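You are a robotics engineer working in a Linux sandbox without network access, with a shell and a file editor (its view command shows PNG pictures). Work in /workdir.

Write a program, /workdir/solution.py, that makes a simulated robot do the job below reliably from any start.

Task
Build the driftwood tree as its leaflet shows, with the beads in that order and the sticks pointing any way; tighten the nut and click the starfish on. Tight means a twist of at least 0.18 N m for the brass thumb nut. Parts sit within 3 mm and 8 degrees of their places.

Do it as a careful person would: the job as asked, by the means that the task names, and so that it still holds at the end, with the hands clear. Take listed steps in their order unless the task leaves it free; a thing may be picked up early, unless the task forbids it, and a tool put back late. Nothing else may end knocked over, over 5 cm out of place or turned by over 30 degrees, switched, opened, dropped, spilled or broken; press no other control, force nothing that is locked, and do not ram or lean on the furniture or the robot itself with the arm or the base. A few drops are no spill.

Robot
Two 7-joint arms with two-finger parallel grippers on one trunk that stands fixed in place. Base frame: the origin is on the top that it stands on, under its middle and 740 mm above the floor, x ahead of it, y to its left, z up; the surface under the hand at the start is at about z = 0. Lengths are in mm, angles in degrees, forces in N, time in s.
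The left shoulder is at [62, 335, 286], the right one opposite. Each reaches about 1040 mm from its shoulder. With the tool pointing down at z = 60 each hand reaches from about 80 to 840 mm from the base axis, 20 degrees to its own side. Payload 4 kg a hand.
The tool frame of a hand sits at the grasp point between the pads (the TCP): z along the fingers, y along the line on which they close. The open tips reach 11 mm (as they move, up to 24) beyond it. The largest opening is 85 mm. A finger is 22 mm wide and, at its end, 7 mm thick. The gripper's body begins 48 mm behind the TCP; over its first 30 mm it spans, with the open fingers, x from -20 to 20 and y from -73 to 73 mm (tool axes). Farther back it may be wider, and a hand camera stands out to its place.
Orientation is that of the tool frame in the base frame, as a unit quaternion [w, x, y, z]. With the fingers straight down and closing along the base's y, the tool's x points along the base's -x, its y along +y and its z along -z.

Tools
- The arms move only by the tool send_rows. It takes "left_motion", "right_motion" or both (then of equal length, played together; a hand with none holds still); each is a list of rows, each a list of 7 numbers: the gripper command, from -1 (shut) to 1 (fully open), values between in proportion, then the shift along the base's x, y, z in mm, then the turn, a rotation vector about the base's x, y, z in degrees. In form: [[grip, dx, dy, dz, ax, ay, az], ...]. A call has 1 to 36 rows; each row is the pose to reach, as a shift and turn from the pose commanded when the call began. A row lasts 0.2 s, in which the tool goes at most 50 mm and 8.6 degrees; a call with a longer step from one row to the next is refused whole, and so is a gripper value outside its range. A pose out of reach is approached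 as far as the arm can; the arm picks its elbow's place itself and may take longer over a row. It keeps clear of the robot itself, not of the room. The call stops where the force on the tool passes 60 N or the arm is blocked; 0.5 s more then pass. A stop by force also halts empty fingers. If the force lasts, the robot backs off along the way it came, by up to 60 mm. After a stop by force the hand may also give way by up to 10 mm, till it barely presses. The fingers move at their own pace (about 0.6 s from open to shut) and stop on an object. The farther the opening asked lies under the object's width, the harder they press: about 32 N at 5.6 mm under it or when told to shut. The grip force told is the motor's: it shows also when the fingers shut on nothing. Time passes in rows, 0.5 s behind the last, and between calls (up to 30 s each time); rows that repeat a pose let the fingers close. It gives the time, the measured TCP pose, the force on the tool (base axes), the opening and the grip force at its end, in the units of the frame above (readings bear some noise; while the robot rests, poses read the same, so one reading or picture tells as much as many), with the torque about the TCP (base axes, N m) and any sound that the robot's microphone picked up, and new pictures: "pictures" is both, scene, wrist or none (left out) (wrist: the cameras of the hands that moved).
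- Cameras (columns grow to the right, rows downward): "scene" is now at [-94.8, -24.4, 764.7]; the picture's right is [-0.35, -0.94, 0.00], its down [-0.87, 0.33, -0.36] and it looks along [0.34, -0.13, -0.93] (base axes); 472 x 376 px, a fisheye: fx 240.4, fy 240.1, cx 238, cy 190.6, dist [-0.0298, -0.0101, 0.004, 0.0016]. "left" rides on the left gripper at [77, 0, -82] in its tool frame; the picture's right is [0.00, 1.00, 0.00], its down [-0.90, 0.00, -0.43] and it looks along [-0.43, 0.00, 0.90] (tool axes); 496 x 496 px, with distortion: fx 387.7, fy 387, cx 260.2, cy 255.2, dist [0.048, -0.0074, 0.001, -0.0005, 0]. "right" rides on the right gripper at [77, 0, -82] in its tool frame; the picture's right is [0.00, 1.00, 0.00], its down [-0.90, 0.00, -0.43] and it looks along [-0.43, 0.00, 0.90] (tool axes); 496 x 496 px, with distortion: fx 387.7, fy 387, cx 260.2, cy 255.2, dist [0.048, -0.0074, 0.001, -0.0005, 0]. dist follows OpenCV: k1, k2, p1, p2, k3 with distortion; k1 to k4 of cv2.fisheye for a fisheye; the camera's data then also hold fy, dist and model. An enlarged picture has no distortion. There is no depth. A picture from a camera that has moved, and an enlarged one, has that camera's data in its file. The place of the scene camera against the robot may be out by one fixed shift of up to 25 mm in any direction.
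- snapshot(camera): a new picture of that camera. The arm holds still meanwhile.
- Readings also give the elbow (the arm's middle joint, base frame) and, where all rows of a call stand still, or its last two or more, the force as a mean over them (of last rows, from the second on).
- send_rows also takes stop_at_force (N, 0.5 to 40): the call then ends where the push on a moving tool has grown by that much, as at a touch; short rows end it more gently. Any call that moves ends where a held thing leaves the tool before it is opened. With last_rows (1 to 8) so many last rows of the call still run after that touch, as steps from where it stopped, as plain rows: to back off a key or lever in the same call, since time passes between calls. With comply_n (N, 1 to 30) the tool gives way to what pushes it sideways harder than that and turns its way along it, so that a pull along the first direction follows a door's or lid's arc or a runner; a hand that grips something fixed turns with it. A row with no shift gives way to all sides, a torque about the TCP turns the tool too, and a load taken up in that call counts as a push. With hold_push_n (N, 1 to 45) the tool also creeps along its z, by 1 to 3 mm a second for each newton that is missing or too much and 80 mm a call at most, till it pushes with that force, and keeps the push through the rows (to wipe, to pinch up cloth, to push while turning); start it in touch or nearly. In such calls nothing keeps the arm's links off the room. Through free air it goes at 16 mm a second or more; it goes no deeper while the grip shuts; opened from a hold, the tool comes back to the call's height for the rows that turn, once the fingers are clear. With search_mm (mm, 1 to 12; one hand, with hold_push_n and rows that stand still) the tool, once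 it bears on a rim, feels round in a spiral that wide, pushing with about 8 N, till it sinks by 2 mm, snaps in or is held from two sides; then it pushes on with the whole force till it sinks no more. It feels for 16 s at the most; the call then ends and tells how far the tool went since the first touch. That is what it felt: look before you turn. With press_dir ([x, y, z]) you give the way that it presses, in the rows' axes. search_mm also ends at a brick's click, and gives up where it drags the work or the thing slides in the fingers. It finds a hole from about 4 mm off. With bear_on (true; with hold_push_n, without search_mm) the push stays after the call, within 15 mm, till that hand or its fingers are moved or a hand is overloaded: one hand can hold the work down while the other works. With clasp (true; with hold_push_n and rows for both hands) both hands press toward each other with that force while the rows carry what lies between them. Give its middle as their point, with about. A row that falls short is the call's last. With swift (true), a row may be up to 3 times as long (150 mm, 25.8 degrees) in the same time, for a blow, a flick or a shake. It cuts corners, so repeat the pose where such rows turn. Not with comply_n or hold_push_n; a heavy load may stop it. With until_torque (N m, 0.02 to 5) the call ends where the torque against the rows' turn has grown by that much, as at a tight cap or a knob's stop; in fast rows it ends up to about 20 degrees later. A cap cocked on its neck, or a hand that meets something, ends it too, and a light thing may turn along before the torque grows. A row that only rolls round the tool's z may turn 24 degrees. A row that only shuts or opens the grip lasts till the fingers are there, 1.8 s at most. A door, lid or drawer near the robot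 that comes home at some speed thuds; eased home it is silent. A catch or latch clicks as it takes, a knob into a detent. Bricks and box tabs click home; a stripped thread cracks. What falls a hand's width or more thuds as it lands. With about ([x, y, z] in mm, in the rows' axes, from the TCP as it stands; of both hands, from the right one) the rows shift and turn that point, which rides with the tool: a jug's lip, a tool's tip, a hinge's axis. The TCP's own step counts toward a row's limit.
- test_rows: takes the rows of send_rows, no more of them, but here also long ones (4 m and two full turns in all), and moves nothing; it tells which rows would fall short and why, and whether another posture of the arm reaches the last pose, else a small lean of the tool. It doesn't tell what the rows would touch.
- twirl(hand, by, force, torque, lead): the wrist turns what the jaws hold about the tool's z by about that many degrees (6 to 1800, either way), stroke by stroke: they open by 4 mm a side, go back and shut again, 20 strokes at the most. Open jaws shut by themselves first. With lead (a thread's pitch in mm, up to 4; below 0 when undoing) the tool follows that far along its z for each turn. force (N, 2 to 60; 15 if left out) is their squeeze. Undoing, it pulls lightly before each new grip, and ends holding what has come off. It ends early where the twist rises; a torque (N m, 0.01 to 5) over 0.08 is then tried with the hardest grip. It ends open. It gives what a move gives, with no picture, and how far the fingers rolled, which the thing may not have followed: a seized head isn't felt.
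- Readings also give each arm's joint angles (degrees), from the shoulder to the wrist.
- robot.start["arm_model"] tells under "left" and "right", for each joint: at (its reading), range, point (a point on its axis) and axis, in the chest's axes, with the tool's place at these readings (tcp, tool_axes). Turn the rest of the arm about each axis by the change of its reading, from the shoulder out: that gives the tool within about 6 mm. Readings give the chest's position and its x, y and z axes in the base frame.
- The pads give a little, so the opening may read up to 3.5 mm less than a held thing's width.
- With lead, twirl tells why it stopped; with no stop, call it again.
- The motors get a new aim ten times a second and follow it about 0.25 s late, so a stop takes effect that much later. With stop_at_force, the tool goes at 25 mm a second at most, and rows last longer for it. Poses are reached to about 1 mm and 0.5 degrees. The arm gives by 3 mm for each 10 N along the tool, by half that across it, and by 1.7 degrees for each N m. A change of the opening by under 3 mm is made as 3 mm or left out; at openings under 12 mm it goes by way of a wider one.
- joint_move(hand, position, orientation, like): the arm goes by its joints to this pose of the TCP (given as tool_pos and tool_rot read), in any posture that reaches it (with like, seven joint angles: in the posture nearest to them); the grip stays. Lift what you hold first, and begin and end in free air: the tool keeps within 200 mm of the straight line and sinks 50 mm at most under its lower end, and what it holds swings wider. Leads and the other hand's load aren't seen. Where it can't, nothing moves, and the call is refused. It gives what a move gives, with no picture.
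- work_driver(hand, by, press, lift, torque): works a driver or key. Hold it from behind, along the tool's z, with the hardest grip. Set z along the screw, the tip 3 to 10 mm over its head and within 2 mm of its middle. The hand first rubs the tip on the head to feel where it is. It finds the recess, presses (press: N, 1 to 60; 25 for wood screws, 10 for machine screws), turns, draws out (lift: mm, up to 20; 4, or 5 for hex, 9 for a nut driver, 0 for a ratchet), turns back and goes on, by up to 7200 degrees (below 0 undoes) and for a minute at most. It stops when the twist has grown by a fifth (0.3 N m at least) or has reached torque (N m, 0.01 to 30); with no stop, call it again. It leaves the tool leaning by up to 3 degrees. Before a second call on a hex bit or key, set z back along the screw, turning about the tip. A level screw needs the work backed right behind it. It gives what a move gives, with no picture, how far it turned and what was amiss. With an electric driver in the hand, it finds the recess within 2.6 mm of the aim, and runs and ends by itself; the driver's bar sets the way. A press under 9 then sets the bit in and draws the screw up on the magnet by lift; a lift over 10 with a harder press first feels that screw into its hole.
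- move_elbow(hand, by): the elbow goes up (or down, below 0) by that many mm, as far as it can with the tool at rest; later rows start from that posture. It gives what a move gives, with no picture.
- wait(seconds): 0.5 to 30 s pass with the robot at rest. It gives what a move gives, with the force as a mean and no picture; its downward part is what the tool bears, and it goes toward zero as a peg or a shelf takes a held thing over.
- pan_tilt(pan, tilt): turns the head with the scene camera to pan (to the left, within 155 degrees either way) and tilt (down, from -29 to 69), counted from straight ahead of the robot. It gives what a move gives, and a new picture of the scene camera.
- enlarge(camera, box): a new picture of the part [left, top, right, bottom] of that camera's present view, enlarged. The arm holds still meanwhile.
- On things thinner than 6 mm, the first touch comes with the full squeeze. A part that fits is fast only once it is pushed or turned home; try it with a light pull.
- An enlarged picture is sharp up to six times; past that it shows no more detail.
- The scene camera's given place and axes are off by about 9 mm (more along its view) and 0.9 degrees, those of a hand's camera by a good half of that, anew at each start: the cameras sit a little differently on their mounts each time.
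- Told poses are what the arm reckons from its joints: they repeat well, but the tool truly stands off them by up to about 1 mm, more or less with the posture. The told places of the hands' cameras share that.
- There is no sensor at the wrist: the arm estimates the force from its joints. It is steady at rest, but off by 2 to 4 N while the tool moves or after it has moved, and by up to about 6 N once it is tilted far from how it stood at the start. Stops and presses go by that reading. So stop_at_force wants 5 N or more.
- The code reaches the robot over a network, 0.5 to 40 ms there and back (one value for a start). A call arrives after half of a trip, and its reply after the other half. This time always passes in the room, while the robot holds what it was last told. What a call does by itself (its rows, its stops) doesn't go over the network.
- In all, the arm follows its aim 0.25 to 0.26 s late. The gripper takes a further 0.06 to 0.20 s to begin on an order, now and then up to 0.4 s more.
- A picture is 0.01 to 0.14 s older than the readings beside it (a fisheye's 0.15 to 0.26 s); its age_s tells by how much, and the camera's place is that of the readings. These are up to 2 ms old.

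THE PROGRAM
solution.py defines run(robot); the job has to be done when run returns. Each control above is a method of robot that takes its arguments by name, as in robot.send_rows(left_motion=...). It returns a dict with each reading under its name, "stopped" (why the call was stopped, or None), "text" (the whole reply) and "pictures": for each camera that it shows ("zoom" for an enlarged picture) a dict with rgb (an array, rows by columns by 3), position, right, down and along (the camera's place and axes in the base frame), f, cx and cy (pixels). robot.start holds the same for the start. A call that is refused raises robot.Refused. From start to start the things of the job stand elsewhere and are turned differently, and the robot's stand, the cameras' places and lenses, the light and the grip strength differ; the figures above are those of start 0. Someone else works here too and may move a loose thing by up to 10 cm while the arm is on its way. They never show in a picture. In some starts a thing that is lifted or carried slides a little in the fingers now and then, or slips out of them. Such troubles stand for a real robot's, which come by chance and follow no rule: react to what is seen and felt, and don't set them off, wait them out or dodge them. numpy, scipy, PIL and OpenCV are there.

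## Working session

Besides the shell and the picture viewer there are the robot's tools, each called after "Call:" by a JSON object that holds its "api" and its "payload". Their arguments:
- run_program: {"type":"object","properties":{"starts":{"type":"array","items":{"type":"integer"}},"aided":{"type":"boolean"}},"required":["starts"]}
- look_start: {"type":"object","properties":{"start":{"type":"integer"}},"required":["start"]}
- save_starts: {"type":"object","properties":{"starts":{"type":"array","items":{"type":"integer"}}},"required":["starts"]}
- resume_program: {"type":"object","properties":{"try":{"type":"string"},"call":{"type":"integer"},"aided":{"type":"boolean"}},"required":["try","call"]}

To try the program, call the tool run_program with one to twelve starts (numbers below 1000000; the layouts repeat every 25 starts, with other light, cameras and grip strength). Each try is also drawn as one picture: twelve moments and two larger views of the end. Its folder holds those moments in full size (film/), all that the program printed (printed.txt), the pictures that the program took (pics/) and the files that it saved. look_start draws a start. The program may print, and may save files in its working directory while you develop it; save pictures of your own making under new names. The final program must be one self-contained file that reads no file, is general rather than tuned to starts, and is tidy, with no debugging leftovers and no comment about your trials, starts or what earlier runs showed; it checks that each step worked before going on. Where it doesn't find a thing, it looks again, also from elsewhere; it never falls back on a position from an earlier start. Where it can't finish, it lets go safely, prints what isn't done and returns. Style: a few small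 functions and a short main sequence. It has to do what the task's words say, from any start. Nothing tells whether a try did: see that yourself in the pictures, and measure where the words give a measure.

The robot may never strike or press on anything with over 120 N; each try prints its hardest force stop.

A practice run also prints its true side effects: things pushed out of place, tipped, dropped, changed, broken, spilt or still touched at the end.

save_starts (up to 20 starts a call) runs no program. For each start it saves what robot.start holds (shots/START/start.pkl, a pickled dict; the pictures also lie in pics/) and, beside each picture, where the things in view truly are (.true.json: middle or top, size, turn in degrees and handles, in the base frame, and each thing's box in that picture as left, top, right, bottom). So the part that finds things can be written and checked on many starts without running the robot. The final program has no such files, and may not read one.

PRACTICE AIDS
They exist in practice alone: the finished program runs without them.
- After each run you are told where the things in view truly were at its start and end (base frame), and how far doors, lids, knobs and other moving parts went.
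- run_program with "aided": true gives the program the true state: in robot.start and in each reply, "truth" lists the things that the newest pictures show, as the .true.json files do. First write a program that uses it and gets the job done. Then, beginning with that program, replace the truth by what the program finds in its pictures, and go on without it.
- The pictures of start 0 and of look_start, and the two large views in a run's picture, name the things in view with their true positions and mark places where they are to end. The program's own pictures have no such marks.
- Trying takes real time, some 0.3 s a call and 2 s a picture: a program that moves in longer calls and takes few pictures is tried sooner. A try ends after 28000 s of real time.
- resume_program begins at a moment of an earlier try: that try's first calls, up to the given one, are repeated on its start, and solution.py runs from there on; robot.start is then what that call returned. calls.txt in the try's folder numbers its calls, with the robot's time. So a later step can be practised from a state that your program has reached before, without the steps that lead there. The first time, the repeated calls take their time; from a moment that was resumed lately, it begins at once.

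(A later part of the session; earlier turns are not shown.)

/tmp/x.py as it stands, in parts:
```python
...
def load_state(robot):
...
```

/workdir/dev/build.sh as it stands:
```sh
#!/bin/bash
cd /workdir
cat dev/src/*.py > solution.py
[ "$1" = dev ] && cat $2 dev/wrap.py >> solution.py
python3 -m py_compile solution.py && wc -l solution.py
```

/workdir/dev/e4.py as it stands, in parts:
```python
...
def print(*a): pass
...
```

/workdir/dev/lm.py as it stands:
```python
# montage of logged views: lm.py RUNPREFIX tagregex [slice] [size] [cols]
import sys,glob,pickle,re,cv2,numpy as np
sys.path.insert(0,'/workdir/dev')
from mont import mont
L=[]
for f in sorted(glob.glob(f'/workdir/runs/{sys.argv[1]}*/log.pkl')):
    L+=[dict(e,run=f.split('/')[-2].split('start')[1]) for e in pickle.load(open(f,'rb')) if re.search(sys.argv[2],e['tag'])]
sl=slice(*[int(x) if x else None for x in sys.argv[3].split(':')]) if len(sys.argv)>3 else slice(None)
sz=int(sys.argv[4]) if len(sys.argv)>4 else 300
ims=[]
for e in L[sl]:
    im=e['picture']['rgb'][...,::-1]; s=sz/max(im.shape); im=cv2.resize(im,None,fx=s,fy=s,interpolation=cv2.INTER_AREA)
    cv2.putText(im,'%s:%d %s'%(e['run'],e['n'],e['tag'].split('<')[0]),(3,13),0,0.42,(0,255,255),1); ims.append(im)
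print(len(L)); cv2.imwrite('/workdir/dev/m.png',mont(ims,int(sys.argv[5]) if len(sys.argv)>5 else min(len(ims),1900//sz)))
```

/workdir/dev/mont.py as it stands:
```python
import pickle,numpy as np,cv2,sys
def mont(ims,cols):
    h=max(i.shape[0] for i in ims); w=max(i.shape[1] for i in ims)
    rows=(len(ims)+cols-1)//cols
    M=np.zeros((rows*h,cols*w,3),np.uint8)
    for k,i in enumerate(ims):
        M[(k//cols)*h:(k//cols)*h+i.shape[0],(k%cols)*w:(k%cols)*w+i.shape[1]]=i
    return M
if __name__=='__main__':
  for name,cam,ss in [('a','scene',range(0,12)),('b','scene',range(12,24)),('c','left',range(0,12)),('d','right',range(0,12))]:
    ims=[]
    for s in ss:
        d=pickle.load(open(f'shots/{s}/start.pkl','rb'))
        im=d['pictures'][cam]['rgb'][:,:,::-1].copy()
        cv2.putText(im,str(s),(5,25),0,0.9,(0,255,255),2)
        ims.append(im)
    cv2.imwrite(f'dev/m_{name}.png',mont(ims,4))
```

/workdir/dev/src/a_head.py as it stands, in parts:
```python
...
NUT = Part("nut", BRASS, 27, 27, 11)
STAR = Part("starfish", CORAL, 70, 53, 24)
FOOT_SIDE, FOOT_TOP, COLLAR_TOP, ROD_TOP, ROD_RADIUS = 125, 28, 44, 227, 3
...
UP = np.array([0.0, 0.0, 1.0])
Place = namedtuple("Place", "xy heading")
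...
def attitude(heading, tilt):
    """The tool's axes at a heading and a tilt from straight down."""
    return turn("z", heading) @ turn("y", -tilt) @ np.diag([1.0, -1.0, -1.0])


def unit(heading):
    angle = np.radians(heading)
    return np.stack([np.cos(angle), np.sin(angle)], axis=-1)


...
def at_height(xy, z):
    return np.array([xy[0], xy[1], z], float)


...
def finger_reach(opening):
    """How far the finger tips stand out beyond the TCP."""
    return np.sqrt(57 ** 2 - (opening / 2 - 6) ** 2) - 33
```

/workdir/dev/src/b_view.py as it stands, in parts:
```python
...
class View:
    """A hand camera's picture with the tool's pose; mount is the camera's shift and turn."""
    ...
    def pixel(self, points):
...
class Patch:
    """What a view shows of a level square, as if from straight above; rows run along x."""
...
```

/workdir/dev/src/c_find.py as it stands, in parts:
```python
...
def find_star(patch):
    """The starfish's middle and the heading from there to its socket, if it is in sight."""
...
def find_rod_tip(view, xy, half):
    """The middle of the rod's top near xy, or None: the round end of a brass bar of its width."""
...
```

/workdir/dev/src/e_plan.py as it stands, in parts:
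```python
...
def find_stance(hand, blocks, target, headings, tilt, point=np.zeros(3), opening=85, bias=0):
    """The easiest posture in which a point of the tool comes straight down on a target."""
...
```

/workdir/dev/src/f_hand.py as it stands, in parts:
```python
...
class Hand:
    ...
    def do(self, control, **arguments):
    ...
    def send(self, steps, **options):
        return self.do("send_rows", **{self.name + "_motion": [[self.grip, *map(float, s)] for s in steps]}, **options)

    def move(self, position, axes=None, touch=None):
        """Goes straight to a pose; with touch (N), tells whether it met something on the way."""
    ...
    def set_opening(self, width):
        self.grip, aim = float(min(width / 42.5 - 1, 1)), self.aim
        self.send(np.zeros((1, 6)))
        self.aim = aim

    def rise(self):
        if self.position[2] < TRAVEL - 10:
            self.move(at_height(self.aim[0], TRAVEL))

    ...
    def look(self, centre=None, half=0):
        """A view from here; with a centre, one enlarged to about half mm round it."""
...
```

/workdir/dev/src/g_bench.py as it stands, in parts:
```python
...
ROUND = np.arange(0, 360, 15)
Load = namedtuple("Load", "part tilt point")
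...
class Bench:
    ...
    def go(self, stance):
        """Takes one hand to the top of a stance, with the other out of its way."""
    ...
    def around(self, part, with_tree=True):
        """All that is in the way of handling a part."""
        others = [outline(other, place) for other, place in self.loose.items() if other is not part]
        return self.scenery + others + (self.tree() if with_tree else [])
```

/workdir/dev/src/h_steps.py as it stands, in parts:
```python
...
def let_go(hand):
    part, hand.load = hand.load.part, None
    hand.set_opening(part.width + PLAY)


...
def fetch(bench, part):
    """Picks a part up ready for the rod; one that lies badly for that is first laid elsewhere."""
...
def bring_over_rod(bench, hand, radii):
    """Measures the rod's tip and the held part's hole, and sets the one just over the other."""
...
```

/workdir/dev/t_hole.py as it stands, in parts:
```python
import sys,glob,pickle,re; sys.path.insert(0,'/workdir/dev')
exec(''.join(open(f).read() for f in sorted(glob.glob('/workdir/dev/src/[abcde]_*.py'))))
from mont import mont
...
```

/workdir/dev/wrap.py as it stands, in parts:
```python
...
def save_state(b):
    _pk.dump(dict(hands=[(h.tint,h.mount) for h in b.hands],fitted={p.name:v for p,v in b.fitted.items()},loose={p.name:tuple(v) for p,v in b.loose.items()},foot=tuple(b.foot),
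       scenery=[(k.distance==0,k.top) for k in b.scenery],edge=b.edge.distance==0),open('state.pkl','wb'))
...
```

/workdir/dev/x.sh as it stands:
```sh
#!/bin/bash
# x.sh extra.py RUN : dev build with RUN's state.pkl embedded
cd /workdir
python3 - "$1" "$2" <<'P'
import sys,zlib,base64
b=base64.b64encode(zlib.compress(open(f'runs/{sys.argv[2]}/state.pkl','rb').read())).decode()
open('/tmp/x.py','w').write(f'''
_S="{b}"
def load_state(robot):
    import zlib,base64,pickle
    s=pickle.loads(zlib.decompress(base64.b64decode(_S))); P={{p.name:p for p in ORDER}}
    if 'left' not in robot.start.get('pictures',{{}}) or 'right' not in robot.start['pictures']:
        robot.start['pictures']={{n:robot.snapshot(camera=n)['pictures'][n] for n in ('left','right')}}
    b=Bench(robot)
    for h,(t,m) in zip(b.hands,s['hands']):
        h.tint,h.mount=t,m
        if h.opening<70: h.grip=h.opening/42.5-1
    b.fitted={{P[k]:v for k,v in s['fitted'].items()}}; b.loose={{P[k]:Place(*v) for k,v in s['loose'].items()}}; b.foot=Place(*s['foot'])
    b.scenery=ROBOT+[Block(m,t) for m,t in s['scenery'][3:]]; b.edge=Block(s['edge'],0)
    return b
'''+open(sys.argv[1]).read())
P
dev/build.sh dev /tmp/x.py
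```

View /workdir/dev/m.png

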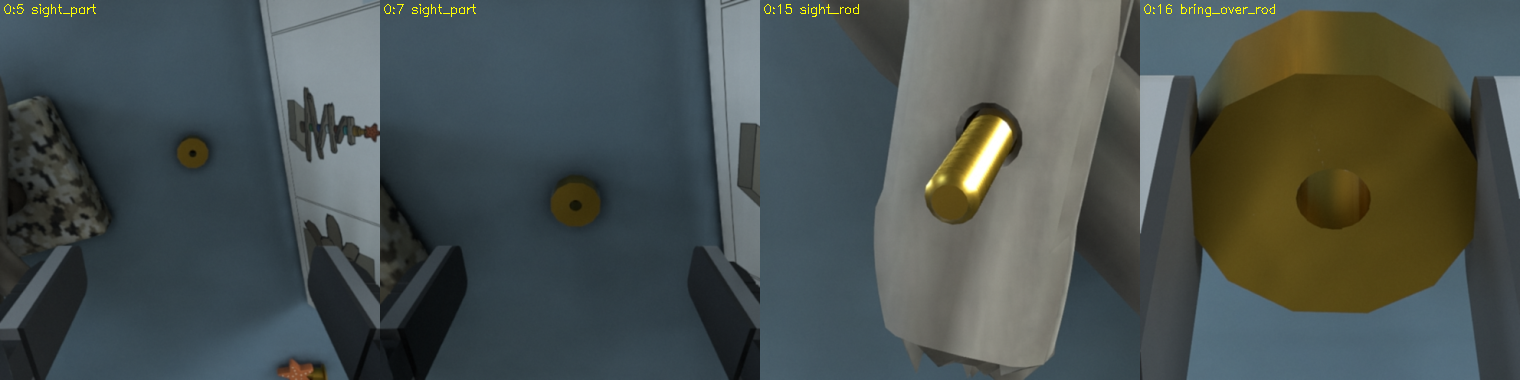

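```bash
cd /workdir; tail -3 runs/016_start0/calls.txt; cat > dev/x_nut.py <<'E'
_gp=grasp_point
def grasp_point(part,tilt): return _gp(part,tilt)+(np.array([0,0,2.5]) if part is NUT else 0)
def say(r): print(r['time'],[l for l in r['text'].split('\n') if not l.startswith(('left_','right_','chest','head','time'))],r['right_ft_torque'],r['right_wrist_force'])
def run(robot):
    bench=load_state(robot)
    hand=fetch(bench,NUT)
    heading,bottom=bring_over_rod(bench,hand,(3.1,13.5))
    r=hand.move(bottom+(200)*UP,touch=12)
    print('touch',r,(hand.position-bottom).round(1),hand.force)
    let_go(hand)
    hand.look(at_height(bench.foot.xy,210),25)
    hand.move(at_height(bench.foot.xy,205+finger_reach(25)))
    save_state(bench)
    for k in range(4):
        r=hand.do('twirl',hand=hand.name,by=720,lead=0.3,torque=0.25); say(r)
        if k==0: print([k for k in r if not k.startswith(('left_','right_'))])
        print(hand.position)
        v=hand.look(at_height(bench.foot.xy,210),25)
        if 'twist' in r['text']: break
    hand.rise()
E
dev/x.sh dev/x_nut.py 015_start0
```

```text
396 631.6 s send_rows
397 631.6 s enlarge
398 652.7 s twirl
1021 solution.py
```

Call:
{"api": "resume_program", "payload": {"try": "015_start0", "call": 374}}

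```text
start 0: the program ran to its end; ended at 824 s after 33 calls; force stops 0; side effects: none; picture: runs/017_start0/film.png
truly, at the start (base frame, mm): stone foot middle [306.0, -57.0, 114.0], turned -87.0 degrees; longest driftwood stick middle [452.0, 123.0, 8.0], turned -81.0 degrees; green sea glass bead middle [451.0, -472.0, 6.0], turned -167.0 degrees; long driftwood stick middle [175.0, -268.0, 8.0], turned 85.0 degrees; longish driftwood stick middle [190.0, 49.0, 8.0], turned -97.0 degrees; white sea glass bead middle [436.0, -225.0, 6.0], turned 9.0 degrees; shortish driftwood stick middle [352.0, -302.0, 8.0], turned 152.0 degrees; short driftwood stick middle [350.0, 241.0, 8.0], turned -74.0 degrees; shortest driftwood stick middle [152.0, 192.0, 8.0], turned 46.0 degrees; brass thumb nut middle [465.0, -66.0, 6.0], turned 88.0 degrees; starfish topper middle [521.0, -385.0, 8.0], turned -97.0 degrees; driftwood tree leaflet middle [637.0, -60.0, 133.0], turned -89.0 degrees
truly, at the end (base frame, mm): stone foot middle [306.0, -57.0, 114.0], turned -87.0 degrees; longest driftwood stick middle [306.0, -56.0, 52.0], turned -120.0 degrees; long driftwood stick middle [306.0, -56.0, 80.0], turned -75.0 degrees; longish driftwood stick middle [306.0, -55.0, 108.0], turned 60.0 degrees; shortish driftwood stick middle [305.0, -56.0, 136.0], turned 60.0 degrees; short driftwood stick middle [306.0, -58.0, 164.0], turned -59.0 degrees; shortest driftwood stick middle [307.0, -55.0, 192.0], turned 60.0 degrees; brass thumb nut middle [306.0, -57.0, 205.0], turned 74.0 degrees; starfish topper middle [521.0, -385.0, 8.0], turned -97.0 degrees; driftwood tree leaflet middle [637.0, -60.0, 133.0], turned -89.0 degrees; keeper cottage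 middle [270.0, 535.0, 19.0], turned -90.0 degrees
touch True [  0.   -1.  205.8] [-2.  -1.8  0.7]
687.2 ['fingers rolled: 720.0', 'strokes: 5'] [-0.1, -0.09, 0.07] [-1.7, 0.1, -2.2]
['stopped', 'text', 'time', 'chest position', 'chest axes', 'head pan, tilt', 'fingers rolled', 'strokes', 'pictures']
[306.6 -56.8 227.8]
748.7 ['fingers rolled: 720.0', 'strokes: 5'] [-0.04, -0.34, 0.19] [-2.8, 0.5, -0.4]
[306.4 -57.1 226.3]
810.3 ['fingers rolled: 720.0', 'strokes: 5'] [0.14, -0.15, 0.09] [-2.0, -0.5, -1.4]
[306.2 -57.  225.1]
822.4 ['fingers rolled: 2.0', 'strokes: 2', 'stopped: the twist at the wrist rose to the torque asked for'] [0.03, -0.3, 0.04] [-1.7, -0.3, -1.0]
[306.1 -56.9 225. ]
```

```bash
cd /workdir; tail -12 runs/017_start0/calls.txt; cat > dev/x_nut2.py <<'E'
def say(r): print(r['time'],[l for l in r['text'].split('\n') if not l.startswith(('left_','right_','chest','head','time'))],r['right_ft_torque'],r['right_wrist_force'])
def tr(robot):
    t=robot.snapshot(camera='right')['truth']
    t=t['things'] if isinstance(t,dict) else t
    return [(x['name'][:8],x['centre'],x['yaw']) for x in t if 'nut' in x['name'] or 'foot' in x['name'] or 'shortest' in x['name']],[x for x in t if 'nut' in x['name']]
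def run(robot):
    bench=load_state(robot); hand=bench.hands[1]
    hand.move(at_height(bench.foot.xy,203+finger_reach(25)))
    print(tr(robot))
    for tq in (0.25,0.3,0.4,0.5,0.7,1.0):
        r=hand.do('twirl',hand=hand.name,by=120,lead=1,torque=tq); print(tq,end=' '); say(r); print(tr(robot)[0])
    hand.rise()
E
dev/x.sh dev/x_nut2.py 017_start0
```

```text
396 633.5 s send_rows
397 633.5 s enlarge
398 634.2 s send_rows
399 687.2 s twirl
400 687.2 s enlarge
401 748.7 s twirl
402 748.7 s enlarge
403 810.3 s twirl
404 810.3 s enlarge
405 822.4 s twirl
406 822.4 s enlarge
407 823.9 s send_rows
1013 solution.py
```

Call:
{"api": "resume_program", "payload": {"try": "017_start0", "call": 408, "aided": true}}

```text
refused: call: 1 to 407 in that try
```

Call:
{"api": "resume_program", "payload": {"try": "017_start0", "call": 407, "aided": true}}

```text
start 0: the program ran to its end; ended at 928 s after 17 calls; force stops 0; side effects: none; picture: runs/018_start0/film.png
truly, at the start (base frame, mm): stone foot middle [306.0, -57.0, 114.0], turned -87.0 degrees; longest driftwood stick middle [452.0, 123.0, 8.0], turned -81.0 degrees; green sea glass bead middle [451.0, -472.0, 6.0], turned -167.0 degrees; long driftwood stick middle [175.0, -268.0, 8.0], turned 85.0 degrees; longish driftwood stick middle [190.0, 49.0, 8.0], turned -97.0 degrees; white sea glass bead middle [436.0, -225.0, 6.0], turned 9.0 degrees; shortish driftwood stick middle [352.0, -302.0, 8.0], turned 152.0 degrees; short driftwood stick middle [350.0, 241.0, 8.0], turned -74.0 degrees; shortest driftwood stick middle [152.0, 192.0, 8.0], turned 46.0 degrees; brass thumb nut middle [465.0, -66.0, 6.0], turned 88.0 degrees; starfish topper middle [521.0, -385.0, 8.0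], turned -97.0 degrees; driftwood tree leaflet middle [637.0, -60.0, 133.0], turned -89.0 degrees
truly, at the end (base frame, mm): stone foot middle [305.0, -57.0, 114.0], turned -88.0 degrees; longest driftwood stick middle [305.0, -56.0, 52.0], turned -121.0 degrees; long driftwood stick middle [305.0, -56.0, 80.0], turned -76.0 degrees; longish driftwood stick middle [306.0, -56.0, 108.0], turned 59.0 degrees; shortish driftwood stick middle [304.0, -56.0, 136.0], turned 59.0 degrees; short driftwood stick middle [305.0, -59.0, 164.0], turned -61.0 degrees; shortest driftwood stick middle [306.0, -56.0, 192.0], turned 59.0 degrees; brass thumb nut middle [305.0, -57.0, 205.0], turned 60.0 degrees; starfish topper middle [521.0, -385.0, 8.0], turned -97.0 degrees; driftwood tree leaflet middle [637.0, -60.0, 133.0], turned -89.0 degrees; keeper cottage middle [270.0, 535.0, 19.0], turned -90.0 degrees
([('stone fo', [306.0, -57.0, 114.0], -87.0), ('shortest', [307.0, -55.0, 192.0], 60.0), ('brass th', [306.0, -57.0, 205.0], 74.0)], [{'name': 'brass thumb nut', 'centre': [306.0, -57.0, 205.0], 'size': [27.0, 27.0, 11.0], 'yaw': 74.0, 'tilt': 0, 'foot_top_z': [200.0, 211.0]}])
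0.25 837.0 ['fingers rolled: 2.0', 'strokes: 2', 'stopped: the twist at the wrist rose to the torque asked for'] [0.18, -0.13, 0.07] [-0.6, -1.1, -0.9]
[('stone fo', [306.0, -57.0, 114.0], -87.0), ('shortest', [307.0, -55.0, 192.0], 60.0), ('brass th', [306.0, -57.0, 205.0], 70.0)]
0.3 848.3 ['fingers rolled: 1.0', 'strokes: 2', 'stopped: the twist at the wrist rose to the torque asked for'] [0.21, -0.06, -0.05] [-1.0, -1.4, -2.3]
[('stone fo', [306.0, -57.0, 114.0], -87.0), ('shortest', [307.0, -55.0, 192.0], 60.0), ('brass th', [306.0, -57.0, 205.0], 64.0)]
0.4 874.5 ['fingers rolled: 98.0', 'strokes: 3', 'stopped: the twist at the wrist rose to the torque asked for'] [0.22, 0.01, 0.09] [-0.1, -1.0, -1.4]
[('stone fo', [306.0, -57.0, 114.0], -87.0), ('shortest', [306.0, -55.0, 192.0], 60.0), ('brass th', [306.0, -57.0, 205.0], 63.0)]
0.5 892.4 ['fingers rolled: 120.0', 'strokes: 3'] [0.16, -0.16, 0.02] [-1.6, -1.7, -1.3]
[('stone fo', [306.0, -57.0, 114.0], -87.0), ('shortest', [306.0, -55.0, 192.0], 60.0), ('brass th', [306.0, -57.0, 205.0], 62.0)]
0.7 910.2 ['fingers rolled: 120.0', 'strokes: 3'] [0.06, -0.02, -0.03] [-1.3, -0.6, -1.3]
[('stone fo', [306.0, -57.0, 114.0], -87.0), ('shortest', [306.0, -55.0, 192.0], 60.0), ('brass th', [306.0, -57.0, 205.0], 62.0)]
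1.0 926.8 ['fingers rolled: 120.0', 'strokes: 3'] [0.12, -0.08, 0.06] [-0.9, -1.4, 1.1]
[('stone fo', [305.0, -57.0, 114.0], -88.0), ('shortest', [306.0, -56.0, 192.0], 59.0), ('brass th', [305.0, -57.0, 205.0], 60.0)]
```

```bash
cd /workdir
cat > dev/x_star0.py <<'E'
def run(robot):
    bench=load_state(robot); hand=bench.hands[1]; bench.fitted[NUT]=0
    pl=bench.loose[STAR]; print(pl)
    hand.set_opening(85)
    for hs,t,z in (([pl.heading,pl.heading+180],25,45),([pl.heading+90,pl.heading-90],-20,40),([pl.heading+180],-20,40),([pl.heading],-20,40)):
        st=find_stance(hand,bench.around(STAR),at_height(pl.xy,z),hs,t)
        if st.cost==np.inf: print('no'); continue
        bench.go(st).move(st.position-(40*np.r_[unit(st.heading),0] if t<0 else 0)*-1)
        hand.look(at_height(pl.xy+8*unit(pl.heading),8),50)
        print([x for x in robot.snapshot(camera='right')['truth'] if 'starf' in x['name']]) if t>0 else 0
    hand.rise()
E
dev/x.sh dev/x_star0.py 017_start0
```

```text
1012 solution.py
```

Call:
{"api": "resume_program", "payload": {"try": "017_start0", "call": 407, "aided": true}}

```text
start 0: the program ran to its end; ended at 875 s after 21 calls; force stops 0; side effects: none; picture: runs/019_start0/film.png
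truly, at the start (base frame, mm): stone foot middle [306.0, -57.0, 114.0], turned -87.0 degrees; longest driftwood stick middle [452.0, 123.0, 8.0], turned -81.0 degrees; green sea glass bead middle [451.0, -472.0, 6.0], turned -167.0 degrees; long driftwood stick middle [175.0, -268.0, 8.0], turned 85.0 degrees; longish driftwood stick middle [190.0, 49.0, 8.0], turned -97.0 degrees; white sea glass bead middle [436.0, -225.0, 6.0], turned 9.0 degrees; shortish driftwood stick middle [352.0, -302.0, 8.0], turned 152.0 degrees; short driftwood stick middle [350.0, 241.0, 8.0], turned -74.0 degrees; shortest driftwood stick middle [152.0, 192.0, 8.0], turned 46.0 degrees; brass thumb nut middle [465.0, -66.0, 6.0], turned 88.0 degrees; starfish topper middle [521.0, -385.0, 8.0], turned -97.0 degrees; driftwood tree leaflet middle [637.0, -60.0, 133.0], turned -89.0 degrees
truly, at the end (base frame, mm): stone foot middle [306.0, -57.0, 114.0], turned -87.0 degrees; longest driftwood stick middle [306.0, -56.0, 52.0], turned -120.0 degrees; green sea glass bead middle [305.0, -56.0, 66.0], turned -111.0 degrees; long driftwood stick middle [306.0, -56.0, 80.0], turned -75.0 degrees; blue sea glass bead middle [305.0, -57.0, 94.0], turned 109.0 degrees; longish driftwood stick middle [306.0, -55.0, 108.0], turned 60.0 degrees; white sea glass bead middle [306.0, -56.0, 122.0], turned -22.0 degrees; shortish driftwood stick middle [305.0, -56.0, 136.0], turned 60.0 degrees; brown sea glass bead middle [306.0, -57.0, 150.0], turned -156.0 degrees; short driftwood stick middle [306.0, -58.0, 164.0], turned -59.0 degrees; teal sea glass bead middle [306.0, -56.0, 178.0], turned -49.0 degrees; shortest driftwood stick middle [307.0, -55.0, 192.0], turned 60.0 degrees;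 brass thumb nut middle [306.0, -57.0, 205.0], turned 74.0 degrees; starfish topper middle [521.0, -385.0, 8.0], turned -97.0 degrees; driftwood tree leaflet middle [637.0, -60.0, 133.0], turned -89.0 degrees; keeper cottage middle [270.0, 535.0, 19.0], turned -90.0 degrees
Place(xy=array([ 525.22706422, -380.40733945]), heading=np.float64(-8.853796179353433))
[{'name': 'starfish topper', 'centre': [521.0, -385.0, 8.0], 'size': [53.0, 24.0, 62.0], 'yaw': -97.0, 'tilt': 97, 'foot_top_z': [-7.0, 24.0]}]
18 the right arm did not get through (out of reach)
))
    ~~~~~~~~~^^^^^^^^^^^^^^^^^^^^^^^^^^^^^^^^
  File "solution.py", line 560, in move
    raise Setback(f"the {self.name} arm did not get through ({stopped or 'out of reach'})")
<run_path>.Setback: the right arm did not get through (out of reach)
```

```bash
cd /workdir/dev; python3 lm.py 019 . : 480 4
```

```text
0Traceback (most recent call last):
  File "/workdir/dev/lm.py", line 14, in <module>
    print(len(L)); cv2.imwrite('/workdir/dev/m.png',mont(ims,int(sys.argv[5]) if len(sys.argv)>5 else min(len(ims),1900//sz)))
                                                    ~~~~^^^^^^^^^^^^^^^^^^^^^^^^^^^^^^^^^^^^^^^^^^^^^^^^^^^^^^^^^^^^^^^^^^^^^
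  File "/workdir/dev/mont.py", line 3, in mont
    h=max(i.shape[0] for i in ims); w=max(i.shape[1] for i in ims)
ValueError: max() iterable argument is empty
```

View /workdir/dev/m.png

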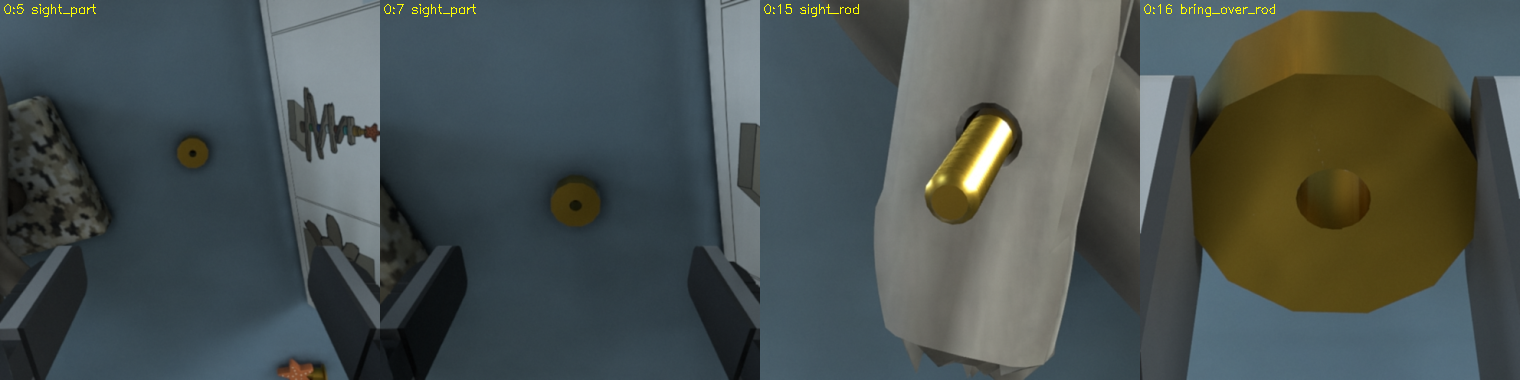

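```bash
cd /workdir/dev; python3 lm.py 019 '^' : 560 3
```

```text
4
```

View /workdir/dev/m.png

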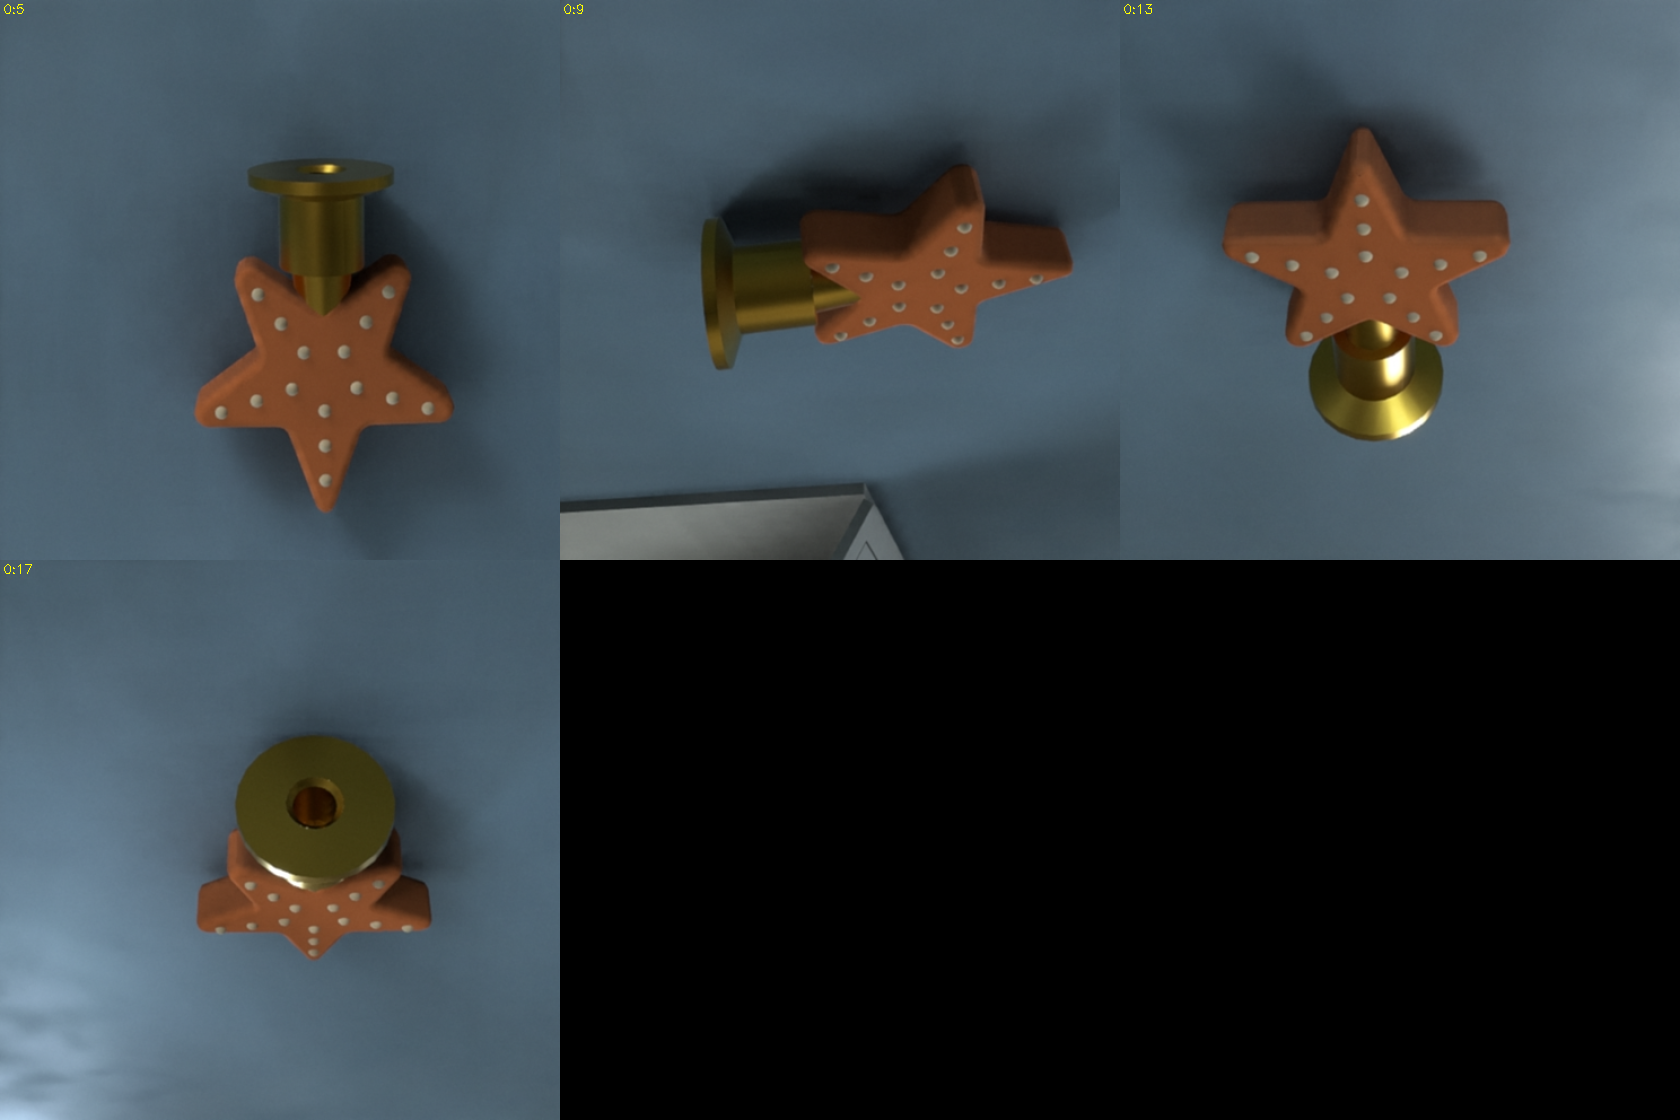

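```bash
cd /workdir/dev; cat > t_x.py <<'E'
import sys,glob,pickle
exec(''.join(open(f).read() for f in sorted(glob.glob('/workdir/dev/src/[abcde]_*.py'))))
L=pickle.load(open('/workdir/runs/019_start0/log.pkl','rb'))
V=[View(e['picture'],e['pose'],e['opening'],e['tint'],e['mount']) for e in L]
c=np.array([521,-385.]); a=unit(-7); b=unit(83)
ims=[]
for v,z in ((V[0],11),):
    t=np.arange(-45,45,0.1); P=np.zeros((900,900,3)); P[...,:2]=c+t[:,None,None]*a*-1+t[None,:,None]*b*-1; P[...,2]=z
    im=cv2.remap(v.picture['rgb'][...,::-1].copy(),v.pixel(P).astype(np.float32),None,cv2.INTER_LINEAR); im=np.clip(im*1.5,0,255).astype(np.uint8)
    for k in range(0,900,50):
        col=(255,255,255) if k==450 else (120,120,120); im[k,::2]=col; im[::2,k]=col; cv2.putText(im,str((450-k)//10),(2,k-2),0,0.4,(0,255,255),1); cv2.putText(im,str((450-k)//10),(k+2,12),0,0.4,(0,255,255),1)
    ims.append(im); print(v.origin,(v.origin[:2]-c)@a,(v.origin[:2]-c)@b)
cv2.imwrite('m.png',np.hstack(ims))
# triangulate named points (pixel in 560-size montage cells)
def ray(i,u,w):
    v=V[i]; p=v.picture; s=max(p['rgb'].shape)/560; d=v.axes@np.array([(u*s-p['cx'])/p['f'],(w*s-p['cy'])/p['f'],1]); return v.origin,d/np.linalg.norm(d)
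def tri(*o):
    A=0;B=0
    for x in o:
        p,d=ray(*x); M=np.eye(3)-np.outer(d,d); A=A+M;B=B+M@p
    X=np.linalg.solve(A,B); return np.round([(X[:2]-c)@a,(X[:2]-c)@b,X[2]],1)
print('hole',tri((0,321,169),(3,315,803-560)))
print('top dot',tri((0,325,481),(2,1361-1120,200),(3,313,952-560)))
print('inner top dot',tri((0,324,411),(2,1365-1120,257),(3,313,930-560)))
print('side dots',tri((0,221,412),(2,1480-1120,256),(3,220,930-560)),tri((0,428,408),(2,1252-1120,258),(3,407,928-560)))
print('leg dots',tri((0,257,294),(2,1436-1120,336),(3,250,886-560)),tri((0,389,292),(2,1306-1120,336),(3,378,884-560)))
print(find_star(Patch(V[0],at_height(c,12),60,0.7)))
E
python3 t_x.py
```

```text
[ 558.83443737 -385.53426871  149.03546249] 37.61753618912165 4.08057168362875
hole [32.5 -1.6 13.3]
top dot [-19.6  -0.4  11.8]
inner top dot [-7.2 -0.5 13.6]
side dots [-6.8 16.6 13.4] [ -7.3 -17.7  13.5]
leg dots [13.1  9.8 16.1] [ 12.6 -11.5  16. ]
(array([ 519.66865342, -386.31396247]), np.float64(-8.167244509537296))
```

View /workdir/dev/m.png

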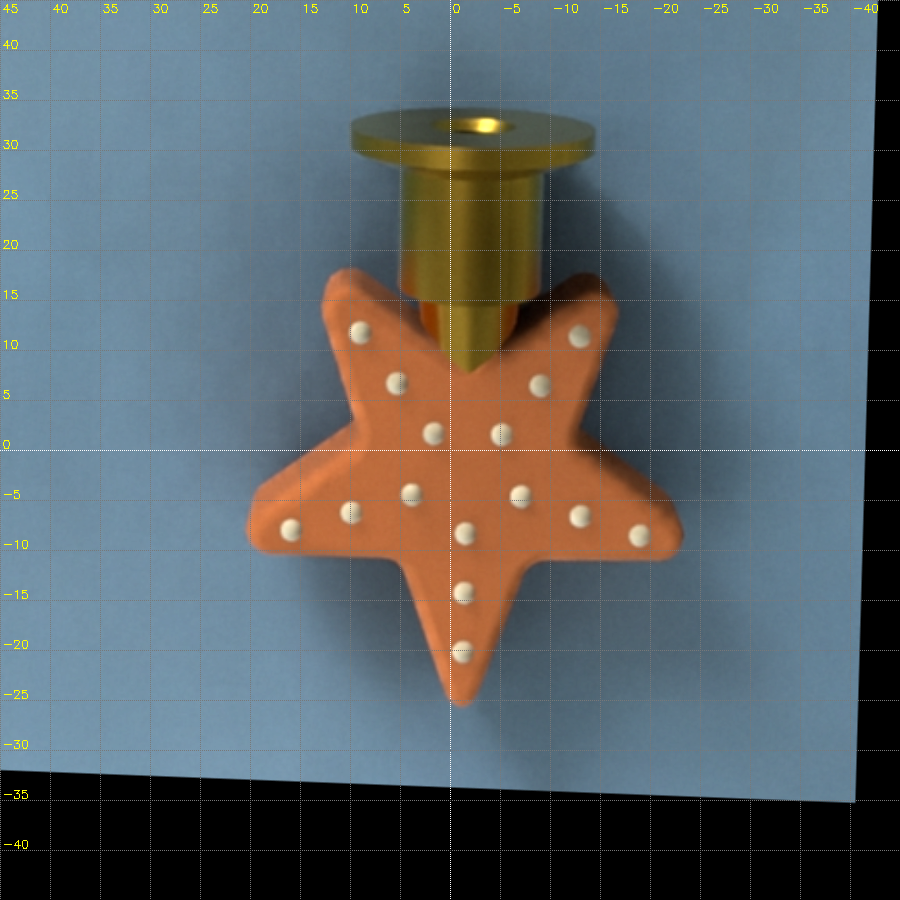

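```bash
cd /workdir
cat > dev/x_star1.py <<'E'
def say(r): print(r['time'],[l for l in r['text'].split('\n') if not l.startswith(('left_','right_','chest','head','time'))],r['right_ft_torque'],r['right_wrist_force'],r['right_tool_pos'],[k for k in r if not k.startswith(('left_','right_','chest','head','time','text','pict','stopped','truth'))])
def tr(robot): return [(x['centre'],x['yaw'],x['tilt']) for x in robot.snapshot(camera='right')['truth'] if 'starf' in x['name']]
def run(robot):
    bench=load_state(robot); hand=bench.hands[1]; bench.fitted[NUT]=0
    S=STAR._replace(width=29)
    pl=Place(np.array([519.7,-386.3])+16*unit(-8.2),-8.2); point=grasp_point(S,50)
    hand.set_opening(85)
    st=find_stance(hand,bench.around(STAR),at_height(pl.xy,0),[pl.heading],50,point,55); print(st.cost)
    bench.go(st); hand.set_opening(52); hand.move(st.position+30*UP); hand.look(); print(hand.move(st.position,touch=8))
    hand.set_opening(0); print(hand.opening); hand.load=Load(S,50,point)
    c=lambda: hand.position+hand.axes@(point+np.array([0,0,10])@attitude(0,50))
    hand.look(c(),40); hand.rise(); hand.look(c(),40)
    B=point+np.array([18,0,12])@attitude(0,50)
    st=find_stance(hand,bench.around(STAR,False),at_height(bench.foot.xy,211),ROUND,-47,B,43); print(st.cost,st.heading)
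    bench.go(st); hand.look(c(),40); print(tr(robot))
    hand.move(st.position+at_height(-30*unit(st.heading),60)); v=hand.look(at_height(bench.foot.xy,ROD_TOP),22); print(find_rod_tip(v,bench.foot.xy,14),bench.foot.xy)
    hand.move(st.position+30*UP); hand.move(st.position+20*UP); hand.look(c(),40); print(tr(robot))
    for k in range(3):
        r=hand.send(np.outer(np.arange(1,9),[0,0,-3,0,0,0]),stop_at_force=(7,15,30)[k]); say(r); print((hand.position+hand.axes@B).round(1),tr(robot)); hand.look(c(),40)
E
dev/x.sh dev/x_star1.py 017_start0
```

```text
1020 solution.py
```

Call:
{"api": "resume_program", "payload": {"try": "017_start0", "call": 407, "aided": true}}

```text
start 0: the program ran to its end; ended at 825 s after 3 calls; force stops 0; side effects: none; picture: runs/020_start0/film.png
truly, at the start (base frame, mm): stone foot middle [306.0, -57.0, 114.0], turned -87.0 degrees; longest driftwood stick middle [452.0, 123.0, 8.0], turned -81.0 degrees; green sea glass bead middle [451.0, -472.0, 6.0], turned -167.0 degrees; long driftwood stick middle [175.0, -268.0, 8.0], turned 85.0 degrees; longish driftwood stick middle [190.0, 49.0, 8.0], turned -97.0 degrees; white sea glass bead middle [436.0, -225.0, 6.0], turned 9.0 degrees; shortish driftwood stick middle [352.0, -302.0, 8.0], turned 152.0 degrees; short driftwood stick middle [350.0, 241.0, 8.0], turned -74.0 degrees; shortest driftwood stick middle [152.0, 192.0, 8.0], turned 46.0 degrees; brass thumb nut middle [465.0, -66.0, 6.0], turned 88.0 degrees; starfish topper middle [521.0, -385.0, 8.0], turned -97.0 degrees; driftwood tree leaflet middle [637.0, -60.0, 133.0], turned -89.0 degrees
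truly, at the end (base frame, mm): stone foot middle [306.0, -57.0, 114.0], turned -87.0 degrees; longest driftwood stick middle [306.0, -56.0, 52.0], turned -120.0 degrees; long driftwood stick middle [306.0, -56.0, 80.0], turned -75.0 degrees; longish driftwood stick middle [306.0, -55.0, 108.0], turned 60.0 degrees; shortish driftwood stick middle [305.0, -56.0, 136.0], turned 60.0 degrees; short driftwood stick middle [306.0, -58.0, 164.0], turned -59.0 degrees; shortest driftwood stick middle [307.0, -55.0, 192.0], turned 60.0 degrees; brass thumb nut middle [306.0, -57.0, 205.0], turned 74.0 degrees; starfish topper middle [521.0, -385.0, 8.0], turned -97.0 degrees; driftwood tree leaflet middle [637.0, -60.0, 133.0], turned -89.0 degrees; keeper cottage middle [270.0, 535.0, 19.0], turned -90.0 degrees
inf
1 no arm finds a free way there
                                                                                                 ~~~~^^^^^^^^^
  File "solution.py", line 630, in go
    raise Setback("no arm finds a free way there")
<run_path>.Setback: no arm finds a free way there
```

```bash
cd /workdir/dev; python3 lm.py 020 '^' : 380 5
```

```text
0Traceback (most recent call last):
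  File "/workdir/dev/lm.py", line 14, in <module>
    print(len(L)); cv2.imwrite('/workdir/dev/m.png',mont(ims,int(sys.argv[5]) if len(sys.argv)>5 else min(len(ims),1900//sz)))
                                                    ~~~~^^^^^^^^^^^^^^^^^^^^^^^^^^^^^^^^^^^^^^^^^^^^^^^^^^^^^^^^^^^^^^^^^^^^^
  File "/workdir/dev/mont.py", line 3, in mont
    h=max(i.shape[0] for i in ims); w=max(i.shape[1] for i in ims)
ValueError: max() iterable argument is empty
```

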